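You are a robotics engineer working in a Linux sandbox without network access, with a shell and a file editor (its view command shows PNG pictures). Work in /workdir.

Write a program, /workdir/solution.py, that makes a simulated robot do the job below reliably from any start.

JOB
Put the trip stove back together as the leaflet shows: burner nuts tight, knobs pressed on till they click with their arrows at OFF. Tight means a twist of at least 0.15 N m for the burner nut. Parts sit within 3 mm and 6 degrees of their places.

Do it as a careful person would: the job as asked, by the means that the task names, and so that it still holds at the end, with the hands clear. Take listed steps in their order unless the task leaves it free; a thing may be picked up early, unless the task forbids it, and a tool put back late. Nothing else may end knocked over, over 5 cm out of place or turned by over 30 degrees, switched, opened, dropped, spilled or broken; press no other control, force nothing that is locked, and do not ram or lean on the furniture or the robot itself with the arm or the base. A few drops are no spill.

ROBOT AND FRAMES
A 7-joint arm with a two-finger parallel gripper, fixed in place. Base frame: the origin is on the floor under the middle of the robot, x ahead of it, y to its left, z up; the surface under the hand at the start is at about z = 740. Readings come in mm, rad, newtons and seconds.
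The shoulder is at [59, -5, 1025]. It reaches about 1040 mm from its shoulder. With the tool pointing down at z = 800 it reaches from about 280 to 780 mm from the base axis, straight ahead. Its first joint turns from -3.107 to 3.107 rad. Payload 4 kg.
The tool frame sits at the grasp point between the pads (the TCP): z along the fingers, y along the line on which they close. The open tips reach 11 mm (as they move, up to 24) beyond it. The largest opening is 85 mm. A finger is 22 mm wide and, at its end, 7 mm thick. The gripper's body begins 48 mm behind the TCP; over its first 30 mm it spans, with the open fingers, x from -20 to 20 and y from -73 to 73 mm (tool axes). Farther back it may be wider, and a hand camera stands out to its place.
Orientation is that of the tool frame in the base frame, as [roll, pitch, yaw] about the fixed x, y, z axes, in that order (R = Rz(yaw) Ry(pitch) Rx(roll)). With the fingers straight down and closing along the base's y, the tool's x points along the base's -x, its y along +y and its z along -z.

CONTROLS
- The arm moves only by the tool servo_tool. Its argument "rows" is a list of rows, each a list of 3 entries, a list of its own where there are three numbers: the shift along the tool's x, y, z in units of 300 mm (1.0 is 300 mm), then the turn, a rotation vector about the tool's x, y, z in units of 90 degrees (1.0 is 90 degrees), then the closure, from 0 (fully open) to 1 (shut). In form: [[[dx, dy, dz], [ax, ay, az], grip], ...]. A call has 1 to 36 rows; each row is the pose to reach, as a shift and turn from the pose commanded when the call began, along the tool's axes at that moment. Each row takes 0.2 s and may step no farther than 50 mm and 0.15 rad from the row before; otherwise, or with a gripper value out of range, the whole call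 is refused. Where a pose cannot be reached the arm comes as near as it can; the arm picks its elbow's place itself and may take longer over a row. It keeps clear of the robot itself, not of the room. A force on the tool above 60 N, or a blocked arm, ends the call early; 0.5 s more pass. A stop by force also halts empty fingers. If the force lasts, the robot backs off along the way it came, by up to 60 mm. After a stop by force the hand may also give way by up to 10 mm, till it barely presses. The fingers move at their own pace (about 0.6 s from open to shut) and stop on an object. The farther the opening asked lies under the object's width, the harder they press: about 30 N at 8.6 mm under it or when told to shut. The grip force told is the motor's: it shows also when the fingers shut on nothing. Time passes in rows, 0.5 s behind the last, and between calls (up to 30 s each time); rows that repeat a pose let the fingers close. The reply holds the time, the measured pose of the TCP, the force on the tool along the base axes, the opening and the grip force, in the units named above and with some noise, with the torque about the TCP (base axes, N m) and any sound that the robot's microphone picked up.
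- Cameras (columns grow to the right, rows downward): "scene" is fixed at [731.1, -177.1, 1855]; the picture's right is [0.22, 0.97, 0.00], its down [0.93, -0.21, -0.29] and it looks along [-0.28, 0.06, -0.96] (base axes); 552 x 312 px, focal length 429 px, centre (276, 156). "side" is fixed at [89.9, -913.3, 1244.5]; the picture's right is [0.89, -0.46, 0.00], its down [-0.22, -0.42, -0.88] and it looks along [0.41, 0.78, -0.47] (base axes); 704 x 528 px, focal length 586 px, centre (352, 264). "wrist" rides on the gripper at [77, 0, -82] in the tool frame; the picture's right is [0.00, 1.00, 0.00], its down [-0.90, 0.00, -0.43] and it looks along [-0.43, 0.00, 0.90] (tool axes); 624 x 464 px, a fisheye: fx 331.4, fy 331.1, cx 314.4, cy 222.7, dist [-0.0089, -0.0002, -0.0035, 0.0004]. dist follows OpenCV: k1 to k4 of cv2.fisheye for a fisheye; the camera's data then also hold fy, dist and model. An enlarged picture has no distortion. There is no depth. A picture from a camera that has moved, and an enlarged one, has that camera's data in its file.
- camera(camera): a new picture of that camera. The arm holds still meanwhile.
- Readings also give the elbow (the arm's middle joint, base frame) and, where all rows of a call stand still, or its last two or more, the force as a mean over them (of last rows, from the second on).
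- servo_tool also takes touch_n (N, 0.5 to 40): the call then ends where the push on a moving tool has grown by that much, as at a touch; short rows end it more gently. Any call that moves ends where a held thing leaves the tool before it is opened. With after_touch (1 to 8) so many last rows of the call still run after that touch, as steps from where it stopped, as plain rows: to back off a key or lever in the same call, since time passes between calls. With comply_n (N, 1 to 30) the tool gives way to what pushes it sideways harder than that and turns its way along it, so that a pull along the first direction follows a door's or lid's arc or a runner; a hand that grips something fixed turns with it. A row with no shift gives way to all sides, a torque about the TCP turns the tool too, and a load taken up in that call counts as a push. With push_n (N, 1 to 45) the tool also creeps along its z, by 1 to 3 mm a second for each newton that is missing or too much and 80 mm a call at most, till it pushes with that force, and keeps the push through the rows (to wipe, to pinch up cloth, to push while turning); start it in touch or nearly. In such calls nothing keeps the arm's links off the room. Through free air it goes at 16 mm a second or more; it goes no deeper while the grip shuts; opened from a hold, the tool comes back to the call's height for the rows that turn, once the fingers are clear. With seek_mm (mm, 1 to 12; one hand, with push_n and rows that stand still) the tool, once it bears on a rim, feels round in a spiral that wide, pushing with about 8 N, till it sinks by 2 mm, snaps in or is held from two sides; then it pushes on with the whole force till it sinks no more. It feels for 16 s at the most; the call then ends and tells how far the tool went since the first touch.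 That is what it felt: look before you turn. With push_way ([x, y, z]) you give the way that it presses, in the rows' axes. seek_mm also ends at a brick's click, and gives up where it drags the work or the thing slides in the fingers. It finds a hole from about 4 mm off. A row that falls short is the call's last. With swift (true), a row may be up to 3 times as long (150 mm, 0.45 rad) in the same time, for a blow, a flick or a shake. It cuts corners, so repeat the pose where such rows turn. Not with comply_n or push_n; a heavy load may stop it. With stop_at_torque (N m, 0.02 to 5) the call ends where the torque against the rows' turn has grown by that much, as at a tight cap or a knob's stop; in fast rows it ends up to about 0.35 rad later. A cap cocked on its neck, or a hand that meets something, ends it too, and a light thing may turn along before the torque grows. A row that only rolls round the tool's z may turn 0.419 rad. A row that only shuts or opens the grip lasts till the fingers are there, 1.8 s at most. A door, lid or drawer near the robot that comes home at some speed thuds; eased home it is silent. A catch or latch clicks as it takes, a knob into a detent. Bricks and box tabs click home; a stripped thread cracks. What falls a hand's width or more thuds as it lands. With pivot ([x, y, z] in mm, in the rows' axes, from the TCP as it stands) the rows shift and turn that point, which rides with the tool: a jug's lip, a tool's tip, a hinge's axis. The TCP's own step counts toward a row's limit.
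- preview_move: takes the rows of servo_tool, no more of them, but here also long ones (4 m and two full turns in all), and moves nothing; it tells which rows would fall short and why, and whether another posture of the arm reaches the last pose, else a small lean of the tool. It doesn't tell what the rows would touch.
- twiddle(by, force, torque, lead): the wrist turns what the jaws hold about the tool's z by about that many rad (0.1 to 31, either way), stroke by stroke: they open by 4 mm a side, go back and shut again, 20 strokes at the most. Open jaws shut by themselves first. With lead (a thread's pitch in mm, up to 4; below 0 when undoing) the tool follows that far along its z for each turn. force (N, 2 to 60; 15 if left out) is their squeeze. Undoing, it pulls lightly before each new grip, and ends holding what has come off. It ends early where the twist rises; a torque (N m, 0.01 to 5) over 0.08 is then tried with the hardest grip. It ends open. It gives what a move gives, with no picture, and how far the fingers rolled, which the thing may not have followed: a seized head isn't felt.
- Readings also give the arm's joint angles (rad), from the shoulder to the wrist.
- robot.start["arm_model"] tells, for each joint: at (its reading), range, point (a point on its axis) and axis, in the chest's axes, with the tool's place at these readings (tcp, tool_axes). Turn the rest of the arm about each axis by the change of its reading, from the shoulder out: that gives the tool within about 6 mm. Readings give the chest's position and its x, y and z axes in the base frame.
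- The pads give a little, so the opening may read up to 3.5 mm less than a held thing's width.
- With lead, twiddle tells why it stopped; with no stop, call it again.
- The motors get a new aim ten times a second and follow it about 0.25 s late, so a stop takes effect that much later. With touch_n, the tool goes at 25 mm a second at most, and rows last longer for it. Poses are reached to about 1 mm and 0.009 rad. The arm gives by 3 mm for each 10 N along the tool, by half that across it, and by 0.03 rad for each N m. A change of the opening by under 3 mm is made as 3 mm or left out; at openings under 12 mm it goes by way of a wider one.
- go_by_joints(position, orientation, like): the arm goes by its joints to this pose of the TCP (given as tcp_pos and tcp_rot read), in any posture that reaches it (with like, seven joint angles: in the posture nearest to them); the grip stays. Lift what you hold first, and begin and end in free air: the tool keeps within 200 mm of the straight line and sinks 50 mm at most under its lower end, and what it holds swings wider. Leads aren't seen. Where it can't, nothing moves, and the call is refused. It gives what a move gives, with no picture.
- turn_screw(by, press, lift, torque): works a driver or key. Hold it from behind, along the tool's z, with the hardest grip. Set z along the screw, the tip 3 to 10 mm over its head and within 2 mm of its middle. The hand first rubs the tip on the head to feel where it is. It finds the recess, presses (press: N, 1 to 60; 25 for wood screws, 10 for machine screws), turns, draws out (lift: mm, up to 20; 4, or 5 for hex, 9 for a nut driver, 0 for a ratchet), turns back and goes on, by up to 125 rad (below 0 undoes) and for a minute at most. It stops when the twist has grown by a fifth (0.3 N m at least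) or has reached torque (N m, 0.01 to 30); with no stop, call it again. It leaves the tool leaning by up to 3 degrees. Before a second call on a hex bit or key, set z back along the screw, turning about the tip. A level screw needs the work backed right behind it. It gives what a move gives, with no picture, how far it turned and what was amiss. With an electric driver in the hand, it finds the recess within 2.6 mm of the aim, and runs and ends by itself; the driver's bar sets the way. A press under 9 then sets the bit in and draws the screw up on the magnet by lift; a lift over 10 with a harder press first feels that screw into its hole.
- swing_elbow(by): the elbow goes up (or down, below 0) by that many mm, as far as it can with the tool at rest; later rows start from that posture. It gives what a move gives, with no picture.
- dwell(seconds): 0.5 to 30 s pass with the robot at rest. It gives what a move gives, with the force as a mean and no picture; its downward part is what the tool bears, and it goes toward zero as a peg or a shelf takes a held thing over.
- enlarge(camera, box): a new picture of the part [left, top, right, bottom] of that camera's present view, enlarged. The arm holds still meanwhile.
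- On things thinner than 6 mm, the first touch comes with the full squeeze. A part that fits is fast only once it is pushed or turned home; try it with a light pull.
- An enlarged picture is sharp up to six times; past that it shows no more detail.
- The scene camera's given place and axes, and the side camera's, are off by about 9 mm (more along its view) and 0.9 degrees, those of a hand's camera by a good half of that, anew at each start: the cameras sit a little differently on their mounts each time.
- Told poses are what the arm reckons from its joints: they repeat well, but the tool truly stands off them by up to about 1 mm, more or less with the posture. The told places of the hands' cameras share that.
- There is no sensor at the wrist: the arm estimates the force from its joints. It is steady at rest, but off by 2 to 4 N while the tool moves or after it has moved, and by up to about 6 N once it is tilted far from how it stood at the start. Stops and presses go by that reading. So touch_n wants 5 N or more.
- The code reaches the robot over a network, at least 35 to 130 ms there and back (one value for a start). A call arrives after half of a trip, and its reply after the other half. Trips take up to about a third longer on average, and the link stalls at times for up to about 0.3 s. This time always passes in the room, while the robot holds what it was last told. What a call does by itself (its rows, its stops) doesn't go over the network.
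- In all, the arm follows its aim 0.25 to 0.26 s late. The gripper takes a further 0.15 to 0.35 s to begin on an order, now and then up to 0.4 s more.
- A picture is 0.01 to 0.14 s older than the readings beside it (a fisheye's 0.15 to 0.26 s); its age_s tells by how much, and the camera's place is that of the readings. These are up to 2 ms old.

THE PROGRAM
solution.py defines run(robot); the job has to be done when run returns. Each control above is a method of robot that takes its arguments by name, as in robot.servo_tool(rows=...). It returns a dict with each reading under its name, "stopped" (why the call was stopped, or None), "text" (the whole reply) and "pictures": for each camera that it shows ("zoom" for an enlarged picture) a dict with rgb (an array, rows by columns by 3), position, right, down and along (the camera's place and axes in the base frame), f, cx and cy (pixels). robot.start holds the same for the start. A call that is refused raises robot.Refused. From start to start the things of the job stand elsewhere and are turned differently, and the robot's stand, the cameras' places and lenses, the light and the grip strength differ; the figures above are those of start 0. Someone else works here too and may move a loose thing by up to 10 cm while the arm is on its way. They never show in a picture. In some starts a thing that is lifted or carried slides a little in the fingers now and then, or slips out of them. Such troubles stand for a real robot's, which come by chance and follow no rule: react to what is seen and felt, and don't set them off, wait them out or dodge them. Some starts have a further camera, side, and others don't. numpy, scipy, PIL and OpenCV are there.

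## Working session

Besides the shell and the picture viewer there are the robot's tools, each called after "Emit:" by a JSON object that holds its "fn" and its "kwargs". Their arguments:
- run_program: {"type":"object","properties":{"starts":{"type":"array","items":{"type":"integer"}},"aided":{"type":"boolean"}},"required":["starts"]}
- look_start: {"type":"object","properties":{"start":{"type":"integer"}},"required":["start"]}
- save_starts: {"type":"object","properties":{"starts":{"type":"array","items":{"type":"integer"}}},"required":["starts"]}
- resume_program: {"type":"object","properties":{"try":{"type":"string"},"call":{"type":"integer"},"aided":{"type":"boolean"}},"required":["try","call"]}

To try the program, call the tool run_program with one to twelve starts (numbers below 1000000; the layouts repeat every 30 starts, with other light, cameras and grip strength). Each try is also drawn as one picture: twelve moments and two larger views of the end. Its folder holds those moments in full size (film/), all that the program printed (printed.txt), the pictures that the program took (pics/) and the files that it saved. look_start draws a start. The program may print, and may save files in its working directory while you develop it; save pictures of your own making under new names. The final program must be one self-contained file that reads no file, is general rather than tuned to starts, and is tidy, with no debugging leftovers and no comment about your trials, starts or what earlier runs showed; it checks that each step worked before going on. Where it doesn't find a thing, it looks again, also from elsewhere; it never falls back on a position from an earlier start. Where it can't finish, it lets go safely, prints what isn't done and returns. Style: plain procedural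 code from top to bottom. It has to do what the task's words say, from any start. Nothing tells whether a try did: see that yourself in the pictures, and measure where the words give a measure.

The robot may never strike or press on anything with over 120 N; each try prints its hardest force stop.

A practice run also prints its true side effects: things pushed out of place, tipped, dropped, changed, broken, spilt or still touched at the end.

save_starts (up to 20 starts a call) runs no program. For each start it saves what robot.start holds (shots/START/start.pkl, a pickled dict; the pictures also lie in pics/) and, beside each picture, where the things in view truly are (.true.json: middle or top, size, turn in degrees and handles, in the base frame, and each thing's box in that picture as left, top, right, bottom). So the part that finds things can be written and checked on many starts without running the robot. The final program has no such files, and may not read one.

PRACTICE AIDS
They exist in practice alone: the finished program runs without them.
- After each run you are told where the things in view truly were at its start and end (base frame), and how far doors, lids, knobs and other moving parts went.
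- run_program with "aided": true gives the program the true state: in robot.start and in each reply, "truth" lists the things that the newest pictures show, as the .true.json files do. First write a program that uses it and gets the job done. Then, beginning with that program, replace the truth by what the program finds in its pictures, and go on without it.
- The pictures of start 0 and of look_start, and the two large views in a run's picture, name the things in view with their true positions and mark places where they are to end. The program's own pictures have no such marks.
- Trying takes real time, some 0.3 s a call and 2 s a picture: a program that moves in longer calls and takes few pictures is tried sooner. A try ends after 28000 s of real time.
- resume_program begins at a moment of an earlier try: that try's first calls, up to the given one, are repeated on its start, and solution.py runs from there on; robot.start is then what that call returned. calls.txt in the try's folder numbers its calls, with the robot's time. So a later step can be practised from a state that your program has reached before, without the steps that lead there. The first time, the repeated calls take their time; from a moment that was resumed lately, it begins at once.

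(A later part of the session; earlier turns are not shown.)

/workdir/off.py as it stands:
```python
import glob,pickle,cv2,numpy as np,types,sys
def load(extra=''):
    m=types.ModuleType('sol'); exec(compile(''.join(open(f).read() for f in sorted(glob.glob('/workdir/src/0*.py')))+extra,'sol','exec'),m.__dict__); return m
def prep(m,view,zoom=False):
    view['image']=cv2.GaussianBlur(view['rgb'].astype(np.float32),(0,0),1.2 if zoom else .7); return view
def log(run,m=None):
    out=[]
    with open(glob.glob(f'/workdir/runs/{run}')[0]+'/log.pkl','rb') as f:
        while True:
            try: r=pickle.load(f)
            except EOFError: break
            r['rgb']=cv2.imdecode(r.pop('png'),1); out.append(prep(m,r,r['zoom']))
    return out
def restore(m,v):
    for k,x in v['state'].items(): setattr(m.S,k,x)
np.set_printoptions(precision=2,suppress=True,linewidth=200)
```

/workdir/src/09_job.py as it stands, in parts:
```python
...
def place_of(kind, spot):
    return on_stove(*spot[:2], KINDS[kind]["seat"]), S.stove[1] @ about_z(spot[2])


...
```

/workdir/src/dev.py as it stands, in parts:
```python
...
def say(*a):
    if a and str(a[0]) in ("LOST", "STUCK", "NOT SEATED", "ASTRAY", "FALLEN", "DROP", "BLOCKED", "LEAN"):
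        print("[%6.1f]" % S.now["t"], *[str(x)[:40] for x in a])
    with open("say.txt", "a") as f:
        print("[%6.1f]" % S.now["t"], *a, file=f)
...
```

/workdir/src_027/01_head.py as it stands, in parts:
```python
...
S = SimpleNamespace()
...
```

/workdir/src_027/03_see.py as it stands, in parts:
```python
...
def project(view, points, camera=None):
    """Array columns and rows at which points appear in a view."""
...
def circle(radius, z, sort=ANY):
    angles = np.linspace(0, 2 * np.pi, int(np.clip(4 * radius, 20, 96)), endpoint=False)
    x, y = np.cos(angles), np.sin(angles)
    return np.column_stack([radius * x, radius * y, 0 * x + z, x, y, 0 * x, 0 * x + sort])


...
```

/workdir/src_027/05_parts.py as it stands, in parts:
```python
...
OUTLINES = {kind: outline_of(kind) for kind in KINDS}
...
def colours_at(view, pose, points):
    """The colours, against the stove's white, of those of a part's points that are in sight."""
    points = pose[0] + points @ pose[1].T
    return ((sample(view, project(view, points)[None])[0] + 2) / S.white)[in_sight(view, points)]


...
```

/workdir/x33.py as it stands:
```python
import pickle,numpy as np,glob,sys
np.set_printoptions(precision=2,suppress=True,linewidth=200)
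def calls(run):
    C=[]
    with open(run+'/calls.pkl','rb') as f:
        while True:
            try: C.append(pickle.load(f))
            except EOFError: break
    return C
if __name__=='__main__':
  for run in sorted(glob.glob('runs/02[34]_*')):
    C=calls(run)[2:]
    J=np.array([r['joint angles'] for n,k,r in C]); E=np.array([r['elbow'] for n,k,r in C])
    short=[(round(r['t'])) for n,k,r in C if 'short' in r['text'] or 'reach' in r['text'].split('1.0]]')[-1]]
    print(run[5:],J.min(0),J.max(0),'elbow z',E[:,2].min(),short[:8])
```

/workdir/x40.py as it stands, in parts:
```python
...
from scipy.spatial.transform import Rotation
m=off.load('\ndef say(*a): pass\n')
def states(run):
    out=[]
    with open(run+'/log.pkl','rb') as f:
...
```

```bash
cd /workdir && cat > x47.py <<'EOF'
import glob,numpy as np,sys,re
from x33 import calls
for run in sorted(glob.glob('runs/%s_*'%sys.argv[1])):
    C=calls(run); print(run)
    L=[l.strip() for l in open(run+'/say.txt') if 'pinched' in l or 'LEAN' in l]
    for l in L:
        t=float(l[1:7]); i=min(range(len(C)),key=lambda i:abs(C[i][2]['t']-t))
        def tr(r):
            T=[t for t in r.get('truth') or [] if t['name']=='green windscreen']
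            t=min(T,key=lambda t:np.hypot(*(np.array(t['centre'][:2])-r['tcp_pos'][:2]))) if T else None
            return t and np.hypot(*(np.array(t['centre'][:2])-r['tcp_pos'][:2]))<30 and (t['centre'][:2],t['tilt'])
        if 'pinched' in l: print('      ',l[9:],'|',C[i][2]['tcp_pos'][:2],tr(C[i-1][2]),tr(C[i][2]),tr(C[i+1][2]))
        else: print('  ',l[9:].split('[')[0],tr(C[i][2]))
EOF
python3 x47.py 028 | cut -c1-200
```

```text
runs/028_start14
   LEAN 0 True 0.1  ([555.0, -354.0], 0)
   LEAN 0 True 1.3  False
   LEAN 0 True -1.1  ([658.0, -57.0], 1)
   LEAN 0 True -2.3  ([557.0, 45.0], 1)
runs/028_start15
   LEAN 0 True -0.4  ([617.0, 191.0], 0)
   LEAN 0 True 5.1  False
       pinched 6.1 [  0.16  -0.52 117.52] [-0.8, 1.0, -0.9] | [606.4, 334.6] False False False
   LEAN 1 True 4.6  False
       pinched 6.1 [ -0.26  -1.41 117.72] [-0.4, -0.4, -0.4] | [605.5, 334.2] False False False
   LEAN 2 True -1.6  False
   LEAN 0 True 4.5  ([460.0, 466.0], 2)
       pinched 6.1 [ -0.13  -0.97 118.12] [-0.5, -0.1, -0.9] | [458.2, 463.3] ([460.0, 466.0], 2) ([459.0, 464.0], 1) ([459.0, 464.0], 1)
   LEAN 1 True -1.3  ([459.0, 464.0], 1)
   LEAN 0 True 4.0  ([314.0, 456.0], 3)
       pinched 6.1 [ -0.4   -0.57 117.42] [-1.3, -1.6, -1.3] | [314.8, 453.8] ([314.0, 456.0], 3) ([315.0, 454.0], 0) ([314.0, 456.0], 3)
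   LEAN 1 True 4.8  ([314.0, 456.0], 3)
       pinched 6.1 [ -0.04  -1.44 117.72] [-1.8, 1.0, -1.2] | [315.7, 453.5] ([314.0, 456.0], 3) ([316.0, 454.0], 0) ([314.0, 456.0], 3)
   LEAN 2 True 4.3  ([314.0, 456.0], 3)
       pinched 6.1 [  0.16  -1.67 118.02] [-0.4, 0.5, -0.6] | [316.0, 453.5] ([314.0, 456.0], 3) ([316.0, 454.0], 1) ([314.0, 456.0], 2)
   LEAN 3 True 3.5  ([314.0, 456.0], 2)
       pinched 6.1 [ -0.09  -2.29 117.72] [-0.3, -0.5, -1.3] | [316.3, 452.9] ([314.0, 456.0], 2) ([316.0, 454.0], 1) ([316.0, 454.0], 1)
   LEAN 4 True -2.3  ([316.0, 454.0], 1)
runs/028_start2
   LEAN 0 True -0.2  ([590.0, 224.0], 0)
   LEAN 0 True -2.4  False
   LEAN 0 True -4.7  ([444.0, 502.0], 3)
       pinched 6.1 [  0.16   0.58 118.22] [0.3, 0.6, 0.1] | [445.1, 503.3] ([444.0, 502.0], 3) ([445.0, 503.0], 0) ([444.0, 502.0], 3)
   LEAN 1 True -4.1  ([444.0, 502.0], 3)
       pinched 6.1 [  0.53   1.07 117.52] [0.4, -0.7, 0.9] | [445.7, 503.4] ([444.0, 502.0], 3) ([445.0, 504.0], 0) ([444.0, 502.0], 3)
   LEAN 2 True -4.7  ([444.0, 502.0], 3)
       pinched 6.1 [  0.77   2.27 117.42] [2.3, -0.8, 0.8] | [446.7, 504.1] ([444.0, 502.0], 3) ([446.0, 504.0], 1) ([446.0, 504.0], 1)
   LEAN 3 True 1.8  ([446.0, 504.0], 1)
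   LEAN 0 True -4.8  ([302.0, 498.0], 3)
       pinched 6.1 [  0.39   0.52 118.22] [-1.1, -1.0, 0.1] | [299.9, 500.5] ([302.0, 498.0], 3) ([300.0, 500.0], 0) ([301.0, 498.0], 2)
   LEAN 1 True -4.2  ([301.0, 498.0], 2)
       pinched 6.1 [ -0.24   1.17 117.32] [1.1, -0.4, 1.0] | [299.0, 500.5] ([301.0, 498.0], 2) ([299.0, 500.0], 1) ([299.0, 500.0], 1)
   LEAN 2 True 1.1  ([299.0, 500.0], 1)
runs/028_start22
   LEAN 0 True -0.7  ([617.0, 186.0], 0)
   LEAN 0 True 0.6  False
   LEAN 0 True 0.8  ([469.0, 464.0], 0)
   LEAN 0 True -0.7  ([324.0, 459.0], 0)
runs/028_start24
   LEAN 0 True -0.4  ([571.0, -203.0], 0)
   LEAN 0 True -4.2  False
       pinched 6.1 [  0.27   0.82 117.67] [0.2, 0.3, 0.2] | [675.8, -104.6] False False False
   LEAN 1 True -4.8  False
       pinched 6.1 [ -0.24   1.2  117.77] [0.6, -0.5, 0.3] | [676.2, -104.1] False False False
   LEAN 2 True -4.4  False
       pinched 6.1 [  0.14   1.72 117.57] [1.2, 1.6, 0.4] | [676.7, -104.5] False False False
   LEAN 3 True -4.4  False
       pinched 6.1 [  0.12   2.51 117.67] [-0.5, 0.8, 1.1] | [677.5, -104.5] False False False
   LEAN 4 True -4.0  False
   LEAN 0 True -5.2  ([679.0, 91.0], 3)
       pinched 6.1 [ -0.02   0.89 118.07] [0.2, 0.3, 1.4] | [681.9, 91.6] ([679.0, 91.0], 3) ([682.0, 91.0], 0) ([682.0, 91.0], 0)
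   LEAN 1 True 0.1  ([682.0, 91.0], 0)
   LEAN 0 True -1.0  ([582.0, 194.0], 3)
runs/028_start3
   LEAN 0 True -0.6  ([523.0, -288.0], 3)
   LEAN 0 True 0.6  False
   LEAN 0 True -2.2  ([642.0, 1.0], 2)
   LEAN 0 True -0.3  ([547.0, 110.0], 0)
runs/028_start4
   LEAN 0 True 3.4  ([487.0, -342.0], 3)
       pinched 6.0 [ -0.05  -0.69 117.67] [1.5, -0.2, 0.2] | [486.8, -345.0] ([487.0, -342.0], 3) ([487.0, -345.0], 0) ([487.0, -342.0], 3)
   LEAN 1 True -0.8  ([487.0, -342.0], 3)
   LEAN 0 True 2.8  False
       pinched 6.0 [  0.04  -0.77 117.57] [2.0, -0.1, -0.4] | [591.1, -244.9] False False False
   LEAN 1 True 2.4  False
   LEAN 0 True 5.2  ([601.0, -50.0], 2)
       pinched 6.0 [ -0.45  -0.79 118.37] [2.1, -0.4, -0.7] | [596.9, -48.5] ([601.0, -50.0], 2) ([598.0, -50.0], 1) ([598.0, -50.0], 1)
   LEAN 1 True -0.5  ([598.0, -50.0], 1)
   LEAN 0 True 0.1  ([499.0, 56.0], 0)
runs/028_start6
   LEAN 0 True 1.2  ([534.0, -257.0], 0)
   LEAN 0 True -0.8  False
   LEAN 0 True -2.5  ([640.0, 38.0], 2)
   LEAN 0 True -4.8  ([541.0, 140.0], 3)
       pinched 6.0 [ -0.07   0.39 117.43] [-0.5, 0.0, 0.7] | [540.7, 143.6] ([541.0, 140.0], 3) ([541.0, 143.0], 0) ([541.0, 140.0], 3)
   LEAN 1 True -5.0  ([541.0, 140.0], 3)
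       pinched 6.0 [ -0.28   0.98 117.33] [-0.9, -0.4, 0.5] | [540.5, 144.2] ([541.0, 140.0], 3) ([541.0, 143.0], 1) ([541.0, 141.0], 2)
   LEAN 2 True -3.8  ([541.0, 141.0], 2)
       pinched 6.0 [ -0.09   1.59 117.73] [-1.9, -1.0, 0.7] | [540.7, 144.8] ([541.0, 141.0], 2) ([541.0, 144.0], 1) ([541.0, 144.0], 1)
   LEAN 3 True 2.5  ([541.0, 144.0], 1)
```

```bash
cd /workdir && cat > x48.py <<'EOF'
import off,numpy as np,cv2,sys
m=off.load('\ndef say(*a): pass\n')
ims=[]
for run,ts in [('028_start24',[242.7,192.3,195.8]),('028_start3',[200.4]),('028_start4',[204.3,195.6]),('028_start15',[234.5,269.6])]:
    V=off.log(run)
    for t in ts:
        v=min(V,key=lambda v:abs(v['t']-t)); off.restore(m,v)
        im=v['rgb'].copy()
        pl=min((p['pose'] for p in m.S.mounted),key=lambda p:np.linalg.norm(p[0]-v['tool'][0]))
        for u in m.project(v,pl[0]+m.OUTLINES[m.SCREEN][::3,:3]@pl[1].T): cv2.circle(im,(int(u[0]),int(u[1])),1,(255,0,255),-1)
        h,w=im.shape[:2]
        im=cv2.resize(im[:,int(w*.33):int(w*.67)],(170,500)); cv2.putText(im,run[9:]+' %.0f'%t,(2,14),0,.5,(255,255,0)); ims.append(im)
cv2.imwrite('v/a.png',np.hstack(ims)[...,::-1])
EOF
python3 x48.py
```

```text
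(no output)
```

View /workdir/v/a.png

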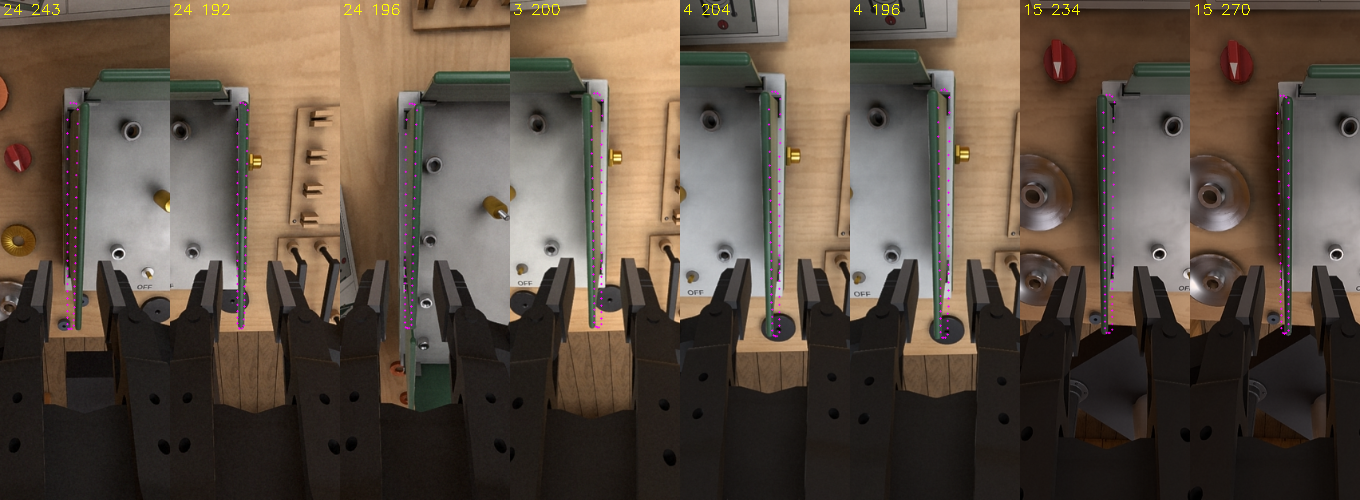

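```bash
cd /workdir && cat > x49.py <<'EOF'
import off,numpy as np,cv2,sys,glob,pickle,os
m=off.load('\ndef say(*a): pass\n')
import matplotlib; matplotlib.use('Agg')
EOF
python3 x49.py 2>&1 | tail -1
cat > x49.py <<'EOF'
import off,numpy as np,cv2,sys,glob,pickle,os
m=off.load('\ndef say(*a): pass\n')
if not os.path.exists('leans.pkl'):
    D=[]
    for run in sorted(glob.glob('runs/028_*')+glob.glob('runs/020_*')+glob.glob('runs/019_*')):
        for v in off.log(run[5:]):
            if v['tag']!='seen_near' or not v['zoom'] or v['at'] is None or abs(v['at'][2]-903)>4: continue
            off.restore(m,v)
            pl=min((m.place_of(m.SCREEN,s) for s in m.SCREEN_PLACES),key=lambda p:np.linalg.norm(p[0]-v['at']))
            if np.hypot(*(pl[0]-v['at'])[:2])>5 or abs((v['camera'][0]-pl[0])@pl[1][:,1])>8: continue
            T=[t for t in v['truth'] or [] if t['name']=='green windscreen' and np.hypot(*(np.array(t['centre'][:2])-pl[0][:2]))<8]
            v.pop('image'); D.append((run[5:],v,pl,T and ((np.array(T[0]['centre'])-pl[0])@pl[1][:,1],T[0]['tilt'])))
    pickle.dump(D,open('leans.pkl','wb'))
D=pickle.load(open('leans.pkl','rb'))
D=sorted([d for d in D if d[3]],key=lambda d:d[3][0]); print(len(D))
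ys=np.arange(-12,12.01,.25); rows=[]; G=[]
for run,v,pl,T in D:
    off.restore(m,v); off.prep(m,v,True)
    c=np.array([np.median(m.colours_at(v,pl,np.array([[x,y,105] for x in range(-80,81,5)])),0) for y in ys])
    rows.append(c*m.S.white); G.append(np.log(c[:,1]/c[:,0]))
a=cv2.resize(np.clip(np.array(rows)*1.5,0,255).astype(np.uint8),None,fx=5,fy=6,interpolation=0)
g=cv2.resize(np.clip(np.array(G)*250+100,0,255).astype(np.uint8),None,fx=5,fy=6,interpolation=0); g=np.dstack([g]*3)
for i,d in enumerate(D):
    for im in(a,g): cv2.circle(im,(int((d[3][0]*2+12)*20),i*6+3),2,(255,0,0) if d[3][1]>1 else (255,255,0),-1)
cv2.imwrite('v/a.png',np.hstack([a,g])[...,::-1])
EOF
python3 x49.py
```

```text
ModuleNotFoundError: No module named 'matplotlib'
64
```

View /workdir/v/a.png

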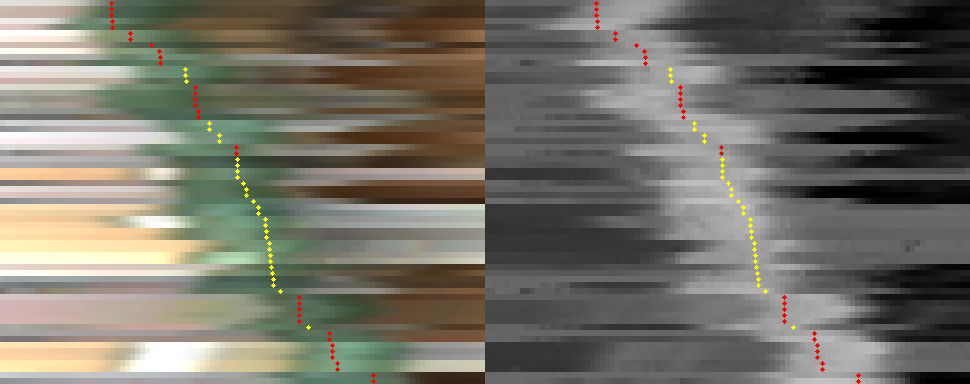

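```bash
cd /workdir && ls src && wc -l src/*.py && sed -n '/^def straighten/,$p' src/08_set.py && cat src/09_job.py
```

```text
01_head.py
02_arm.py
03_see.py
04_stove.py
05_parts.py
05b_strays.py
06_plan.py
07_take.py
08_set.py
09_job.py
dev.py
t1.py
t10.py
t2.py
t3.py
t4.py
t5.py
t6.py
t7.py
t8.py
t9.py
   99 src/01_head.py
  134 src/02_arm.py
  224 src/03_see.py
  131 src/04_stove.py
  161 src/05_parts.py
  114 src/05b_strays.py
  174 src/06_plan.py
  192 src/07_take.py
  192 src/08_set.py
  217 src/09_job.py
   42 src/dev.py
    9 src/t1.py
    2 src/t10.py
    6 src/t2.py
    4 src/t3.py
   10 src/t4.py
   52 src/t5.py
   29 src/t6.py
   34 src/t7.py
   29 src/t8.py
   29 src/t9.py
 1884 total
def straighten(place):
    """Looks whether the screen at a place leans in its slot, and if so draws it upright by its bead."""
    ways = [holding(SCREEN, (place[0] + 33 * UP, place[1] @ about_z(turn)), lean)
            for lean in sorted(np.arange(-0.48, 0.41, 0.04), key=abs) for turn in (0, np.pi)]
    pinch = min(ways, key=lambda pose: reach_fault(pose) + reach_fault(lifted(pose, 50)))
    S.closure = 1 - 26 / FULL_OPENING
    for attempt in range(5):
        travel(lifted(pinch, 50))
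        seen = seen_near(SCREEN, place)
        lean = 0.0 if seen is None else grip_of(place, seen)[0][1]
        say("LEAN", attempt, seen is not None, "%.1f" % lean, S.now["tcp_rot"])
        if seen is not None and abs(lean) < 2.5:
            return True
        pinch = lifted(pinch, -0.6 * np.sign(lean), place[1][:, 1])
        if attempt < 4 and settle(*lifted(pinch, 22)) and lower_to(pinch[0][2], 7) < 4:
            settle(*pinch)
            jaws(0)
            say("pinched", S.now["grip_width"], grip_of(place, tool_pose())[0], S.now["ft_force"])
            jaws(26)
        rise(50)
    return False


# ---------------------------------------------------------------- putting a fallen part right

def find_fallen(kind, points):
    """Searches round one point after another for a part that is on no list, and takes a closer look at it."""
    find = find_fallen_bar if kind == BAR else partial(find_fallen_round, kind)
    for point in points:
        part = find(look_about(table_point(point) + 40 * UP, 280), point, 190)
        say("search", kind, point, part)
        if part is not None:
            middle = middle_of(part["kind"], part["pose"])
            views = look_about(middle, 220, KINDS[kind]["half"][0] + 45)
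            part = find(views, middle, 25) or part
            return dict(part, upturned=is_upturned(views, kind, part["pose"]))
    return None


def turn_over(part):
    """Takes a round part that lies upside down on the stove's top, stands it on its rim, takes it anew and
    tips it on to its foot. A knob stands on its rib."""
    kind, ground = part["kind"], np.array([*part["pose"][0][:2], S.stove[0][2]])
    (radius, thickness), width = KINDS[kind]["circles"][0], KINDS[kind]["width"]
    position, middle = ground + (KINDS[kind]["height"] - thickness) * UP, ground + radius * UP
    heading = bearing(ground) + np.copysign(1.15, wrap(bearing(ground) - back_heading()))
    taken = position, about_z(heading)
    pick, steep, shallow = holding(kind, taken, -0.96), attitude(heading, -0.45), attitude(heading, np.pi / 2 - 0.96)
    standing = middle - shallow @ ((position + thickness / 2 * UP - pick[0]) @ pick[1]), shallow
    again, tipped = [(middle - (tip_length(width) - 8) * axes[:, 2], axes) for axes in (steep, shallow)]
    say("turn over", kind, "%.2f" % wrap(heading - bearing(ground)), [int(reach_fault(p)) for p in (pick, standing, again)], clearance([pick, standing], hand_shape(width + 10)[10:], obstacles()))
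    go_home(bearing(ground))
    travel((ground + 80 * UP, attitude(bearing(ground))))
    if grasp(part, (pick, width + 10, taken, taken)) is None:
        return
    arrived = settle(*lifted(standing, 14))
    gap = lower_to(standing[0][2] - 1, 6)
    say("on rim %.1f" % gap, S.now["grip_width"], S.now["ft_force"], S.now["joint angles"])
    jaws(width + 10)
    if arrived and move(*lifted(again, 6)) and settle(*again):
        jaws(0)
        say("again", S.now["grip_width"])
        rise(10)
        move(*lifted(tipped, 10))
        gap = lower_to(tipped[0][2] - radius / 4, 6)
        say("tipped %.1f" % gap, S.now["grip_width"], S.now["ft_force"])
    let_go(kind)


def stand_up(part):
    """Takes a bar that lies with its legs to the left, turns the hand on its side and so stands the bar
    in the last pair of sockets. True if it has let go of it there."""
    taken = part["pose"][0], part["pose"][1] @ about_z(np.pi)
    standing = (on_stove(*BAR_PLACES[-1][:2], 57) + 5 * S.stove[1][:, 0],
                S.stove[1] @ [[0, 0, -1], [1, 0, 0], [0, -1, 0]])
    for lean in (-0.2, -0.3, -0.4, -0.5, -0.6, -0.7):
        pick = holding(LYING_BAR, taken, lean)
        if np.linalg.norm(wrist_of(carrying(standing, grip_of(pick, taken))) - S.shoulder) < 660:
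            break
    held = grasp(part, (pick, 28, taken, taken))
    if held is None:
        return False
    travel(lifted(carrying(standing, held["grip"]), 45), held)
    for x, z in ((0, 0), (0, 2.5), (0, -2.5), (2.5, 0), (-2.5, 0), (5, 0), (-5, 0)):
        if not in_hand(LYING_BAR) or catch_up():
            break
        goal = carrying(shifted(standing, np.array([x, 0, z, 0, 0, 0.0])), held["grip"])
        settle(*lifted(goal, 24), held["grip"][0] + held["grip"][1] @ [0, 57, 5])
        say("standing", grip_of(standing, held_pose(held))[0], np.degrees(Rotation.from_matrix(grip_of(standing, held_pose(held))[1]).as_rotvec()), S.now["joint angles"])
        short = lower_to(goal[0][2] + 5, 10)
        say("stand", x, z, lean, "%.1f" % short, S.now["ft_force"], S.now["stopped"])
        if short < 4 and in_hand(LYING_BAR):
            jaws(24)
            move(*lifted(S.aim, -45, S.aim[1][:, 2]), step=15)
            rise(120)
            S.held = None
            return True
        rise(16, step=8)
        pause()
    rise(90)
    if in_hand(LYING_BAR):
        set_down(held, taken)
    return False


def stands_again(kind, pose):
    """Looks whether a bar or a screen stands in the cups or the slot at a pose, and lists it as loose if so."""
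    seen = seen_near(kind, pose, thorough=True)
    if seen is None or abs(seen[0][2] - pose[0][2]) > 5:
        return False
    upright = np.array([*seen[0][:2], pose[0][2]]), about_z(yaw_of(seen[1]))
    S.loose.append(dict(kind=kind, pose=upright, score=9, distance=0))
    return True


def recover(kind, origin, point, place):
    """Searches for a part that has gone astray near a point and sets it where it can be taken as before.
    A bar or a screen that stood askew is kept in the hand and given back."""
    avoid = []
    bench = on_stove(0, -85), S.stove[1] @ about_z(np.pi / 2)
    lay_by = on_stove(-330, -20, -STOVE_HEIGHT), S.stove[1] @ about_z(-np.pi / 2)
    if kind in RACKED and np.hypot(*(point - origin[0])[:2]) < 170 and stands_again(kind, origin):
        return None
    for _ in range(0 if kind == SCREEN else 9):
        part = len(avoid) < 3 and find_fallen(kind, [point, (point + origin[0]) / 2, origin[0], on_stove(0, 0)])
        if not part:
            return None
        position, axes = part["pose"]
        flat = position[2] < table_point(position)[2] + 3 and tilt_of(axes) < 0.35
        say("FALLEN", part["kind"], grip_of(S.stove, part["pose"])[0], "tilt %.0f" % np.degrees(tilt_of(axes)), "score %.2f" % part["score"], flat, "UPTURNED" * bool(part["upturned"]))
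        if flat:
            part["pose"] = table_point(position), about_z(yaw_of(axes))
        elif part["kind"] == LYING_BAR:
            part["pose"] = unrolled(part["pose"])
        if flat and kind in ROUND and not part["upturned"]:
            note(dict(part, distance=200))
            return None
        part.update(fallen=True, origin=origin)
        if part["upturned"] and np.hypot(*(position - bench[0])[:2]) < 12 and tilt_of(axes) < 0.35:
            turn_over(part)
            point = bench[0]
            continue
        offset, turn = grip_of(lay_by, part["pose"])
        if flat and kind == BAR and np.linalg.norm(offset) < 70 and abs(yaw_of(turn)) < 0.7:
            stood = stand_up(part)
            point = tool_pose()[0]
            if stood and stands_again(BAR, place_of(BAR, BAR_PLACES[-1])):
                return None
            continue
        goal = bench if part["upturned"] else origin if kind in ROUND else place if part["kind"] in RACKED else lay_by
        plan = plan_grasp(part, goal, avoid)
        held = grasp(part, plan)
        if held is None:
            avoid.append(yaw_of(plan[2][1]))
            point = position
        elif part["kind"] in RACKED:
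            return held
        else:
            set_down(held, plan[3])
            point = tool_pose()[0]
    return None


# ---------------------------------------------------------------- the job

def place_of(kind, spot):
    return on_stove(*spot[:2], KINDS[kind]["seat"]), S.stove[1] @ about_z(spot[2])


def fasten(kind, place, gap):
    """Tightens a nut or presses a knob on; the other parts just sit. gap: how far over its seat the part is."""
    return tighten(place, gap) if kind == NUT else press_knob(place) if kind == KNOB else True


def mount(kind, spot):
    """Fetches a part of a kind, sets it at its spot on the stove and makes sure that it is there."""
    held, avoid = None, []
    for _ in range(12):
        if held is None and kind in S.lost and not any(part["kind"] == kind for part in S.loose):
            held = recover(kind, *S.lost.pop(kind), place_of(kind, spot))
        held = held or fetch(kind, place_of(kind, spot), avoid)
        if held is None:
            continue
        gap = insert(held)
        if gap is None and in_hand(kind):
            say("STUCK", kind, S.now["stopped"])
            print(f"A {kind} does not go in and is put back.")
            set_down(held, held["origin"])
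        else:
            if gap is None:
                say("LOST", kind, S.now["stopped"])
                print(f"A {kind} has left the hand.")
            let_go(kind)
        point, place = tool_pose()[0], place_of(kind, spot)
        done = gap is not None and fasten(kind, place, gap) and (kind in ROUND or gap < 2.5) and is_there(kind, place)
        if not done and np.hypot(*(point - place[0])[:2]) < 120:
            say("NOT SEATED", kind)
            done = is_there(kind, place, thorough=True) and fasten(kind, place, 0)
        if done:
            S.mounted.append(dict(kind=kind, pose=place))
            return
        S.lost[kind] = held["origin"], point
        held, avoid = recover(kind, *S.lost[kind], place), []
    raise GiveUp(f"a {kind} could not be mounted")


def steps():
    """The leaflet's steps in their order: a kind of part and its spot on the stove (x, y, turn)."""
    burners = [(kind, (x, y, np.pi / 2)) for kind in (PAN, BRASS, COPPER, PLATE, NUT) for x, y in POSTS[::-1]]
    return (burners + [(KNOB, (x, y, np.pi / 2)) for x, y in STEMS[::-1]]
            + [(BAR, spot) for spot in BAR_PLACES] + [(SCREEN, spot) for spot in SCREEN_PLACES])


def withdraw():
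    """Puts down what is still held and takes the hand clear."""
    if S.held is not None and in_hand(S.held["kind"]):
        set_down(S.held, S.held["origin"])
    rise(max(0.0, TABLE_Z + 260 - S.aim[0][2]))
    jaws(FULL_OPENING)


def run(robot):
    begin(robot)
    to_do = dev_steps(steps())
    try:
        views = find_stove()
        say("stove", S.stove[0], np.degrees(yaw_of(S.stove[1])), S.fix[:3], np.degrees(S.fix[3:]))
        S.leaflet = (on_stove(0, 140, -STOVE_HEIGHT), S.stove[1]), 330
        find_leaflet(views + survey(ROUND + RACKED))
        say("found", {kind: sum(part["kind"] == kind for part in S.loose) for kind in KINDS})
        while to_do:
            mount(*to_do[0])
            to_do.pop(0)
        upright = [straighten(part["pose"]) for part in S.mounted[::-1] if part["kind"] == SCREEN]
        print("The stove is put together." if all(upright) else "All parts are on, but a windscreen leans in its slot.")
    except (GiveUp, robot.Refused) as reason:
        print(f"Stopped: {reason}.\nNot mounted: " + ", ".join(kind for kind, _ in to_do))
    withdraw()
```

```bash
cd /workdir && cat x49.py && echo ------- && cat x47.py && echo ------- && cat x43.py && echo ------ && cat src/t10.py && echo ----- && cat src/dev.py
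```

```text
import off,numpy as np,cv2,sys,glob,pickle,os
m=off.load('\ndef say(*a): pass\n')
if not os.path.exists('leans.pkl'):
    D=[]
    for run in sorted(glob.glob('runs/028_*')+glob.glob('runs/020_*')+glob.glob('runs/019_*')):
        for v in off.log(run[5:]):
            if v['tag']!='seen_near' or not v['zoom'] or v['at'] is None or abs(v['at'][2]-903)>4: continue
            off.restore(m,v)
            pl=min((m.place_of(m.SCREEN,s) for s in m.SCREEN_PLACES),key=lambda p:np.linalg.norm(p[0]-v['at']))
            if np.hypot(*(pl[0]-v['at'])[:2])>5 or abs((v['camera'][0]-pl[0])@pl[1][:,1])>8: continue
            T=[t for t in v['truth'] or [] if t['name']=='green windscreen' and np.hypot(*(np.array(t['centre'][:2])-pl[0][:2]))<8]
            v.pop('image'); D.append((run[5:],v,pl,T and ((np.array(T[0]['centre'])-pl[0])@pl[1][:,1],T[0]['tilt'])))
    pickle.dump(D,open('leans.pkl','wb'))
D=pickle.load(open('leans.pkl','rb'))
D=sorted([d for d in D if d[3]],key=lambda d:d[3][0]); print(len(D))
ys=np.arange(-12,12.01,.25); rows=[]; G=[]
for run,v,pl,T in D:
    off.restore(m,v); off.prep(m,v,True)
    c=np.array([np.median(m.colours_at(v,pl,np.array([[x,y,105] for x in range(-80,81,5)])),0) for y in ys])
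    rows.append(c*m.S.white); G.append(np.log(c[:,1]/c[:,0]))
a=cv2.resize(np.clip(np.array(rows)*1.5,0,255).astype(np.uint8),None,fx=5,fy=6,interpolation=0)
g=cv2.resize(np.clip(np.array(G)*250+100,0,255).astype(np.uint8),None,fx=5,fy=6,interpolation=0); g=np.dstack([g]*3)
for i,d in enumerate(D):
    for im in(a,g): cv2.circle(im,(int((d[3][0]*2+12)*20),i*6+3),2,(255,0,0) if d[3][1]>1 else (255,255,0),-1)
cv2.imwrite('v/a.png',np.hstack([a,g])[...,::-1])
-------
import glob,numpy as np,sys,re
from x33 import calls
for run in sorted(glob.glob('runs/%s_*'%sys.argv[1])):
    C=calls(run); print(run)
    L=[l.strip() for l in open(run+'/say.txt') if 'pinched' in l or 'LEAN' in l]
    for l in L:
        t=float(l[1:7]); i=min(range(len(C)),key=lambda i:abs(C[i][2]['t']-t))
        def tr(r):
            T=[t for t in r.get('truth') or [] if t['name']=='green windscreen']
            t=min(T,key=lambda t:np.hypot(*(np.array(t['centre'][:2])-r['tcp_pos'][:2]))) if T else None
            return t and np.hypot(*(np.array(t['centre'][:2])-r['tcp_pos'][:2]))<30 and (t['centre'][:2],t['tilt'])
        if 'pinched' in l: print('      ',l[9:],'|',C[i][2]['tcp_pos'][:2],tr(C[i-1][2]),tr(C[i][2]),tr(C[i+1][2]))
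        else: print('  ',l[9:].split('[')[0],tr(C[i][2]))
-------
import glob,numpy as np,os,collections
from x33 import calls
from scipy.optimize import least_squares
rows=[]
def frame(T):
    st=[t for t in T if t['name']=='trip stove'][0]
    y0=np.radians(st['yaw']); c=np.array(st['centre'][:2])
    R=lambda a:np.array([[np.cos(a),-np.sin(a)],[np.sin(a),np.cos(a)]])
    c0=c-R(y0)@[8,0]
    P=[(c,np.array([8,0.]))]
    for t in T:
        if t['centre'][2]>800 and t['name']!='green windscreen' and t['centre'][2]<835:
            l=(np.array(t['centre'][:2])-c0)@R(y0)
            cand=[(x,15) for x in((-140,-50,50,140) if 'bar' in t['name'] else(-95,95))]
            b=min(cand,key=lambda q:np.hypot(*(l-q)))
            if np.hypot(*(l-b))<6:P.append((np.array(t['centre'][:2]),np.array(b,float)))
    f=lambda v:np.r_[np.concatenate([v[:2]+R(v[2])@b-a for a,b in P]),(v[2]-y0)*57*1.5]
    v=least_squares(f,[*c0,y0]).x
    return v[:2],R(v[2]),len(P)
for run in sorted(glob.glob('runs/0*')):
    if not os.path.exists(run+'/calls.pkl'): continue
    T=[r['truth'] for n,k,r in calls(run) if r.get('truth')]
    if not T: continue
    seen={}
    for TT in T[-120:]:
        if not any(t['name']=='trip stove' for t in TT): continue
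        if not any(t['name']=='green windscreen' and t['centre'][2]==849 for t in TT): continue
        c,R,n=frame(TT)
        if n<5: continue
        for t in TT:
            if t['name']=='green windscreen' and t['centre'][2]==849:
                l=(np.array(t['centre'][:2])-c)@R
                i=int(np.argmin([np.hypot(*(l-q)) for q in[(-200.5,10.4),(-98,112.4),(98,112.4),(200.5,10.4)]]))
                if i not in seen or n>=seen[i][3]-3: seen[i]=(i,l,t['tilt'],n,run[5:])
    rows+=seen.values()
for i in range(4):
    print('place',i)
    for r in sorted([r for r in rows if r[0]==i],key=lambda r:r[1][0 if i in(0,3) else 1]): print('  ',r[1].round(1),r[2],r[3],r[4])
------
def dev_steps(s):
    return s[16:20]
-----


# ================= development only
import pickle, time
DEVLOG = []
_look = look
def look(at=None, radius=0.0):
    import inspect
    view = _look(at, radius)
    rec = {k: v for k, v in view.items() if k not in ("image", "rgb")}
    rec.update(png=cv2.imencode(".png", view["rgb"], [cv2.IMWRITE_PNG_COMPRESSION, 1])[1], tag=[f.function for f in inspect.stack(0)[1:4] if f.function not in ("look_at", "look_about")][0], t=S.now["t"], zoom=at is not None, at=at,
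               truth=S.now.get("truth"), joints=S.now["joint angles"],
               state={k: v for k, v in vars(S).items() if k not in ("robot", "now", "lens")})
    with open("log.pkl", "ab") as f:
        pickle.dump(rec, f)
    return view
def say(*a):
    if a and str(a[0]) in ("LOST", "STUCK", "NOT SEATED", "ASTRAY", "FALLEN", "DROP", "BLOCKED", "LEAN"):
        print("[%6.1f]" % S.now["t"], *[str(x)[:40] for x in a])
    with open("say.txt", "a") as f:
        print("[%6.1f]" % S.now["t"], *a, file=f)
np.set_printoptions(precision=2, suppress=True, linewidth=200)
_begin = begin
def begin(robot):
    class R:
        Refused = robot.Refused
        start = robot.start
        def __getattr__(self, name):
            def call(**k):
                r = getattr(robot, name)(**k)
                if "tcp_pos" in r:
                    with open("calls.pkl", "ab") as f:
                        pickle.dump((name, k, {a: b for a, b in r.items() if a != "pictures"}), f)
                    if "heard" in r["text"]:
                        say("HEARD", name, r["text"].split("heard")[1].split("\n")[0])
                return r
            return call
    _begin(R())
def dev_steps(s):
    return s
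def dev_force(kind, attempt):
    return False
```

```bash
cd /workdir && cat src/01_head.py src/02_arm.py
```

```text
"""Puts the two-burner trip stove back together, step by step as its leaflet shows.

Lengths are in mm and angles in rad. A pose is a pair (position, 3x3 axes) in the base frame.
The stove's frame has its origin in the middle of the white top, x to the right and y to the back.
A part's frame has its origin in the middle of its foot and z up; its x runs along a bar or a
screen, and against the arrow of a knob. A bar that lies on its side counts as a kind of its own:
its foot is the lower face of its rail, and its legs point along -y.
"""
from functools import partial
from types import SimpleNamespace

import cv2
import numpy as np
from scipy.ndimage import map_coordinates
from scipy.optimize import least_squares
from scipy.spatial.transform import Rotation

UP = np.array([0.0, 0.0, 1.0])
FLIP = np.diag([1.0, -1.0, -1.0])

# The robot.
FULL_OPENING = 85.2
WRIST_LENGTH = 309.5
WRIST_RANGE = (254.0, 725.0)
HEADING_RANGE = 2.55
ELBOW_SWING = 1.25
HOME_JOINTS = [0.0, 0.3, 0.0, 1.6, 0.0, 1.2, 0.0]

# The stove.
TABLE_Z = 740.0
STOVE_HEIGHT = 55.0
POSTS = [(-95, 15), (95, 15)]
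STUD_TIP = 49.0
STEMS = [(-95, -90), (95, -90)]
SOCKETS = [(x, y) for x in (-140, -50, 50, 140) for y in (-55, 85)]
BAR_PLACES = [(x, 15, np.pi / 2) for x in (-50, 50, 140, -140)]
SCREEN_PLACES = [(-200.5, 10.4, np.pi / 2), (-98, 112.4, 0), (98, 112.4, 0), (200.5, 10.4, np.pi / 2)]

# Points round the stove to look down on (x, y, z), from how far, and how far round them to search.
FIRST_SURVEY = [(345, 40, 60, 260, 170), (340, -140, 15, 260, 170), (20, -190, -55, 330, 290),
                (-380, -140, -55, 350, 290), (-400, 140, -55, 350, 290)]
SECOND_SURVEY = [(-290, 230, -55, 300, 260), (-500, 0, -55, 300, 260), (-220, -200, -55, 300, 260),
                 (150, -200, -55, 300, 260), (400, -80, 15, 300, 260), (380, 120, 60, 260, 220)]

# The parts. half: half length and half width; width: what the jaws read on it; tips: how high over
# its foot the fingertips hold it; seat: its foot over the stove's top; entry: how far over that it
# meets its post, stem or socket; circles: radius and height of its rim, foot and hole; ribs: how
# many there are on its top; rack: its foot over the table; rounding: the radius of its upper edge.
PAN, BRASS, COPPER, PLATE, NUT = "drip pan", "brass ring", "copper ring", "burner plate", "burner nut"
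KNOB, BAR, SCREEN, LYING_BAR = "knob", "grate bar", "windscreen", "lying bar"
ROUND, RACKED = (PAN, BRASS, COPPER, PLATE, NUT, KNOB), (BAR, SCREEN)
KINDS = {
    PAN: dict(half=(52, 52), height=16, width=32, tips=6, seat=0, entry=49, circles=[(51.7, 10.3)]),
    BRASS: dict(half=(27, 27), height=8, width=53.5, tips=1.2, seat=16, entry=33, ribs=29,
                circles=[(26.4, 8), (26.3, 0)]),
    COPPER: dict(half=(21, 21), height=8, width=41.2, tips=1.2, seat=24, entry=25, ribs=23,
                 circles=[(20.45, 8), (20.45, 0)]),
    PLATE: dict(half=(29, 29), height=8, width=57.4, tips=1.2, seat=32, entry=17,
                circles=[(28.6, 8), (28.3, 0), (4.9, 8)]),
    NUT: dict(half=(12, 12), height=10.5, width=23.5, tips=1.5, seat=40, entry=9,
              circles=[(11.5, 10.5), (11.2, 1.5), (3.4, 10.5)]),
    KNOB: dict(half=(17, 17), height=24.5, width=33.6, tips=1.5, seat=1.5, entry=12, circles=[(16.9, 11.5), (16.9, 0)]),
    BAR: dict(half=(78, 5), height=63, width=10, tips=41, seat=0, entry=12, rack=8, rounding=2),
    SCREEN: dict(half=(90, 3), height=108, width=3.5, tips=61, seat=0, entry=24, rack=8, rounding=3),
    LYING_BAR: dict(half=(78, 6), height=10, width=12.8, tips=1.0),
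}

# What the program knows at the moment: the last reading, the pose and grip last asked for, the
# camera's correction, the stove's pose, the loose parts in sight, the parts that are mounted, and
# where a part of a kind last went astray.
S = SimpleNamespace()


class GiveUp(Exception):
    """A step that cannot be finished."""


def about_z(angle):
    return Rotation.from_rotvec(angle * UP).as_matrix()


def wrap(angle):
    return (angle + np.pi) % (2 * np.pi) - np.pi


def yaw_of(axes):
    return np.arctan2(axes[1, 0] - axes[0, 1], axes[0, 0] + axes[1, 1])


def tilt_of(axes):
    return np.arccos(np.clip(axes[2, 2], -1, 1))


def on_stove(x, y, z=0.0):
    return S.stove[0] + S.stove[1] @ np.array([x, y, z], float)


def back_heading():
    return yaw_of(S.stove[1]) + np.pi / 2


# ---------------------------------------------------------------- the arm

def tool_pose():
    return np.array(S.now["tcp_pos"], float), Rotation.from_euler("xyz", S.now["tcp_rot"]).as_matrix()


def attitude(heading, lean=0.0):
    """Fingers down, the camera towards heading, the wrist leaning over the camera by lean."""
    return about_z(heading) @ Rotation.from_rotvec([0, lean, 0]).as_matrix() @ FLIP


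def tip_length(opening):
    return np.interp(opening, [0, 17, 30.5, 42.5, 55, 68.5, 85.2], [23.6, 24, 23.4, 22.1, 19.6, 16.6, 10.7])


def bearing(point):
    return np.arctan2(point[1] - S.shoulder[1], point[0] - S.shoulder[0])


def wrist_of(pose):
    return pose[0] - WRIST_LENGTH * pose[1][:, 2]


def reach_fault(pose):
    """How far, roughly in mm, a pose lies outside of what the arm reaches with ease."""
    wrist = wrist_of(pose)
    span = wrist - S.shoulder
    roll = abs(wrap(yaw_of(pose[1] @ FLIP) - bearing(wrist)))
    distance = np.linalg.norm(span)
    return max(0, WRIST_RANGE[0] - distance, distance - WRIST_RANGE[1], 170 - np.hypot(*span[:2]),
               200 * (roll - HEADING_RANGE))


def between(start, end, step=42.0):
    """Poses from start to end. The hand turns the way that its last joint has room for."""
    first, last = yaw_of(start[1] @ FLIP), yaw_of(end[1] @ FLIP)
    tilts = [Rotation.from_matrix(about_z(-h) @ pose[1] @ FLIP).as_rotvec()
             for h, pose in ((first, start), (last, end))]
    turn = wrap(last - first)
    if abs(turn) > 0.6:
        bearings = bearing(wrist_of(start)), bearing(wrist_of(end))
        roll = S.now["joint angles"][6] if start is S.aim else 0.0
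        turn = bearings[1] + wrap(last - bearings[1]) - (bearings[0] + roll + wrap(first - bearings[0] - roll))
    angle = np.hypot(turn, np.linalg.norm(tilts[1] - tilts[0]))
    count = int(max(1, np.ceil(np.linalg.norm(end[0] - start[0]) / step), np.ceil(angle / 0.135)))
    return [(start[0] + t * (end[0] - start[0]),
             about_z(first + t * turn) @ Rotation.from_rotvec(tilts[0] + t * (tilts[1] - tilts[0])).as_matrix() @ FLIP)
            for t in np.arange(1, count + 1) / count]


def follow(poses, **options):
    """Sends the poses as rows. True if the tool got to the last one."""
    for first in range(0, len(poses), 36):
        batch = poses[first:first + 36]
        origin, axes = S.aim
        rows = [[list((p - origin) @ axes / 300), list(Rotation.from_matrix(axes.T @ a).as_rotvec() / (np.pi / 2)),
                 S.closure] for p, a in batch]
        S.now = S.robot.servo_tool(rows=rows, **options)
        if S.now["stopped"] or "out of reach" in S.now["text"]:
            S.aim = tool_pose()
            return False
        S.aim = batch[-1]
    return True


def pause():
    follow([S.aim] * 2)


def catch_up():
    """At rest in free air: takes over the tool's pose if it is not where the aim was reckoned to be."""
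    position, axes = tool_pose()
    turned = Rotation.from_matrix(axes.T @ S.aim[1]).magnitude() > 0.03
    astray = turned or np.linalg.norm(position - S.aim[0]) > 3
    if astray:
        S.aim = position, axes if turned else S.aim[1]
        say("caught up", turned)
    return astray


def move(position, axes=None, step=42.0, **options):
    return follow(between(S.aim, (np.array(position, float), S.aim[1] if axes is None else axes), step), **options)


def rise(height, **options):
    return move(S.aim[0] + height * UP, **options)


def lower_to(height, touch, line=UP):
    """Goes down along a line till the TCP is at a height or something is touched. Gives how far over it it ends."""
    (position, axes), slope = S.aim, line / line[2]
    move(position + slope * (height - position[2]), step=4, touch_n=touch)
    if "line" in (S.now["stopped"] or ""):
        S.aim = position + slope * (tool_pose()[0][2] - position[2]), axes
    return tool_pose()[0][2] - height


def settle(position, axes, point=(0, 0, 0)):
    """Moves to a pose in free air and takes out what is left of the error at a point of the tool's frame.
    True if it got there."""
    arrived = move(position, axes)
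    for _ in range(4):
        here = tool_pose()
        turn = Rotation.from_matrix(axes @ here[1].T).as_rotvec()
        mend = Rotation.from_rotvec(0.7 * turn * (abs(turn) > 0.007) * np.any(point)).as_matrix()
        error = position + axes @ point - here[0] - mend @ here[1] @ point
        arrived = arrived and np.linalg.norm(S.now["ft_force"]) < 20
        if not arrived or np.hypot(*error[:2]) < 0.45 and abs(error[2]) < 1.5 and np.allclose(mend, np.eye(3)):
            break
        arrived = move(S.aim[0] + 0.7 * error, mend @ S.aim[1])
    if arrived:
        S.aim = np.array(position, float), S.aim[1]
    return arrived


def jaws(opening):
    S.closure = float(np.clip(1 - opening / FULL_OPENING, 0, 1))
    follow([S.aim])


def go_home(heading):
    """Brings the arm into its elbow-up posture, high over the table."""
    rise(max(0.0, 1090 - S.aim[0][2]))
    position = about_z(heading) @ [370, 0, 1100] + S.shoulder * [1, 1, 0]
    axes = attitude(heading, -0.25)
    try:
        S.now = S.robot.go_by_joints(position=list(position), like=[heading] + HOME_JOINTS[1:],
                                     orientation=list(Rotation.from_matrix(axes).as_euler("xyz")))
        S.aim = tool_pose()
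    except S.robot.Refused:
        move(position, axes)
    pause()
```

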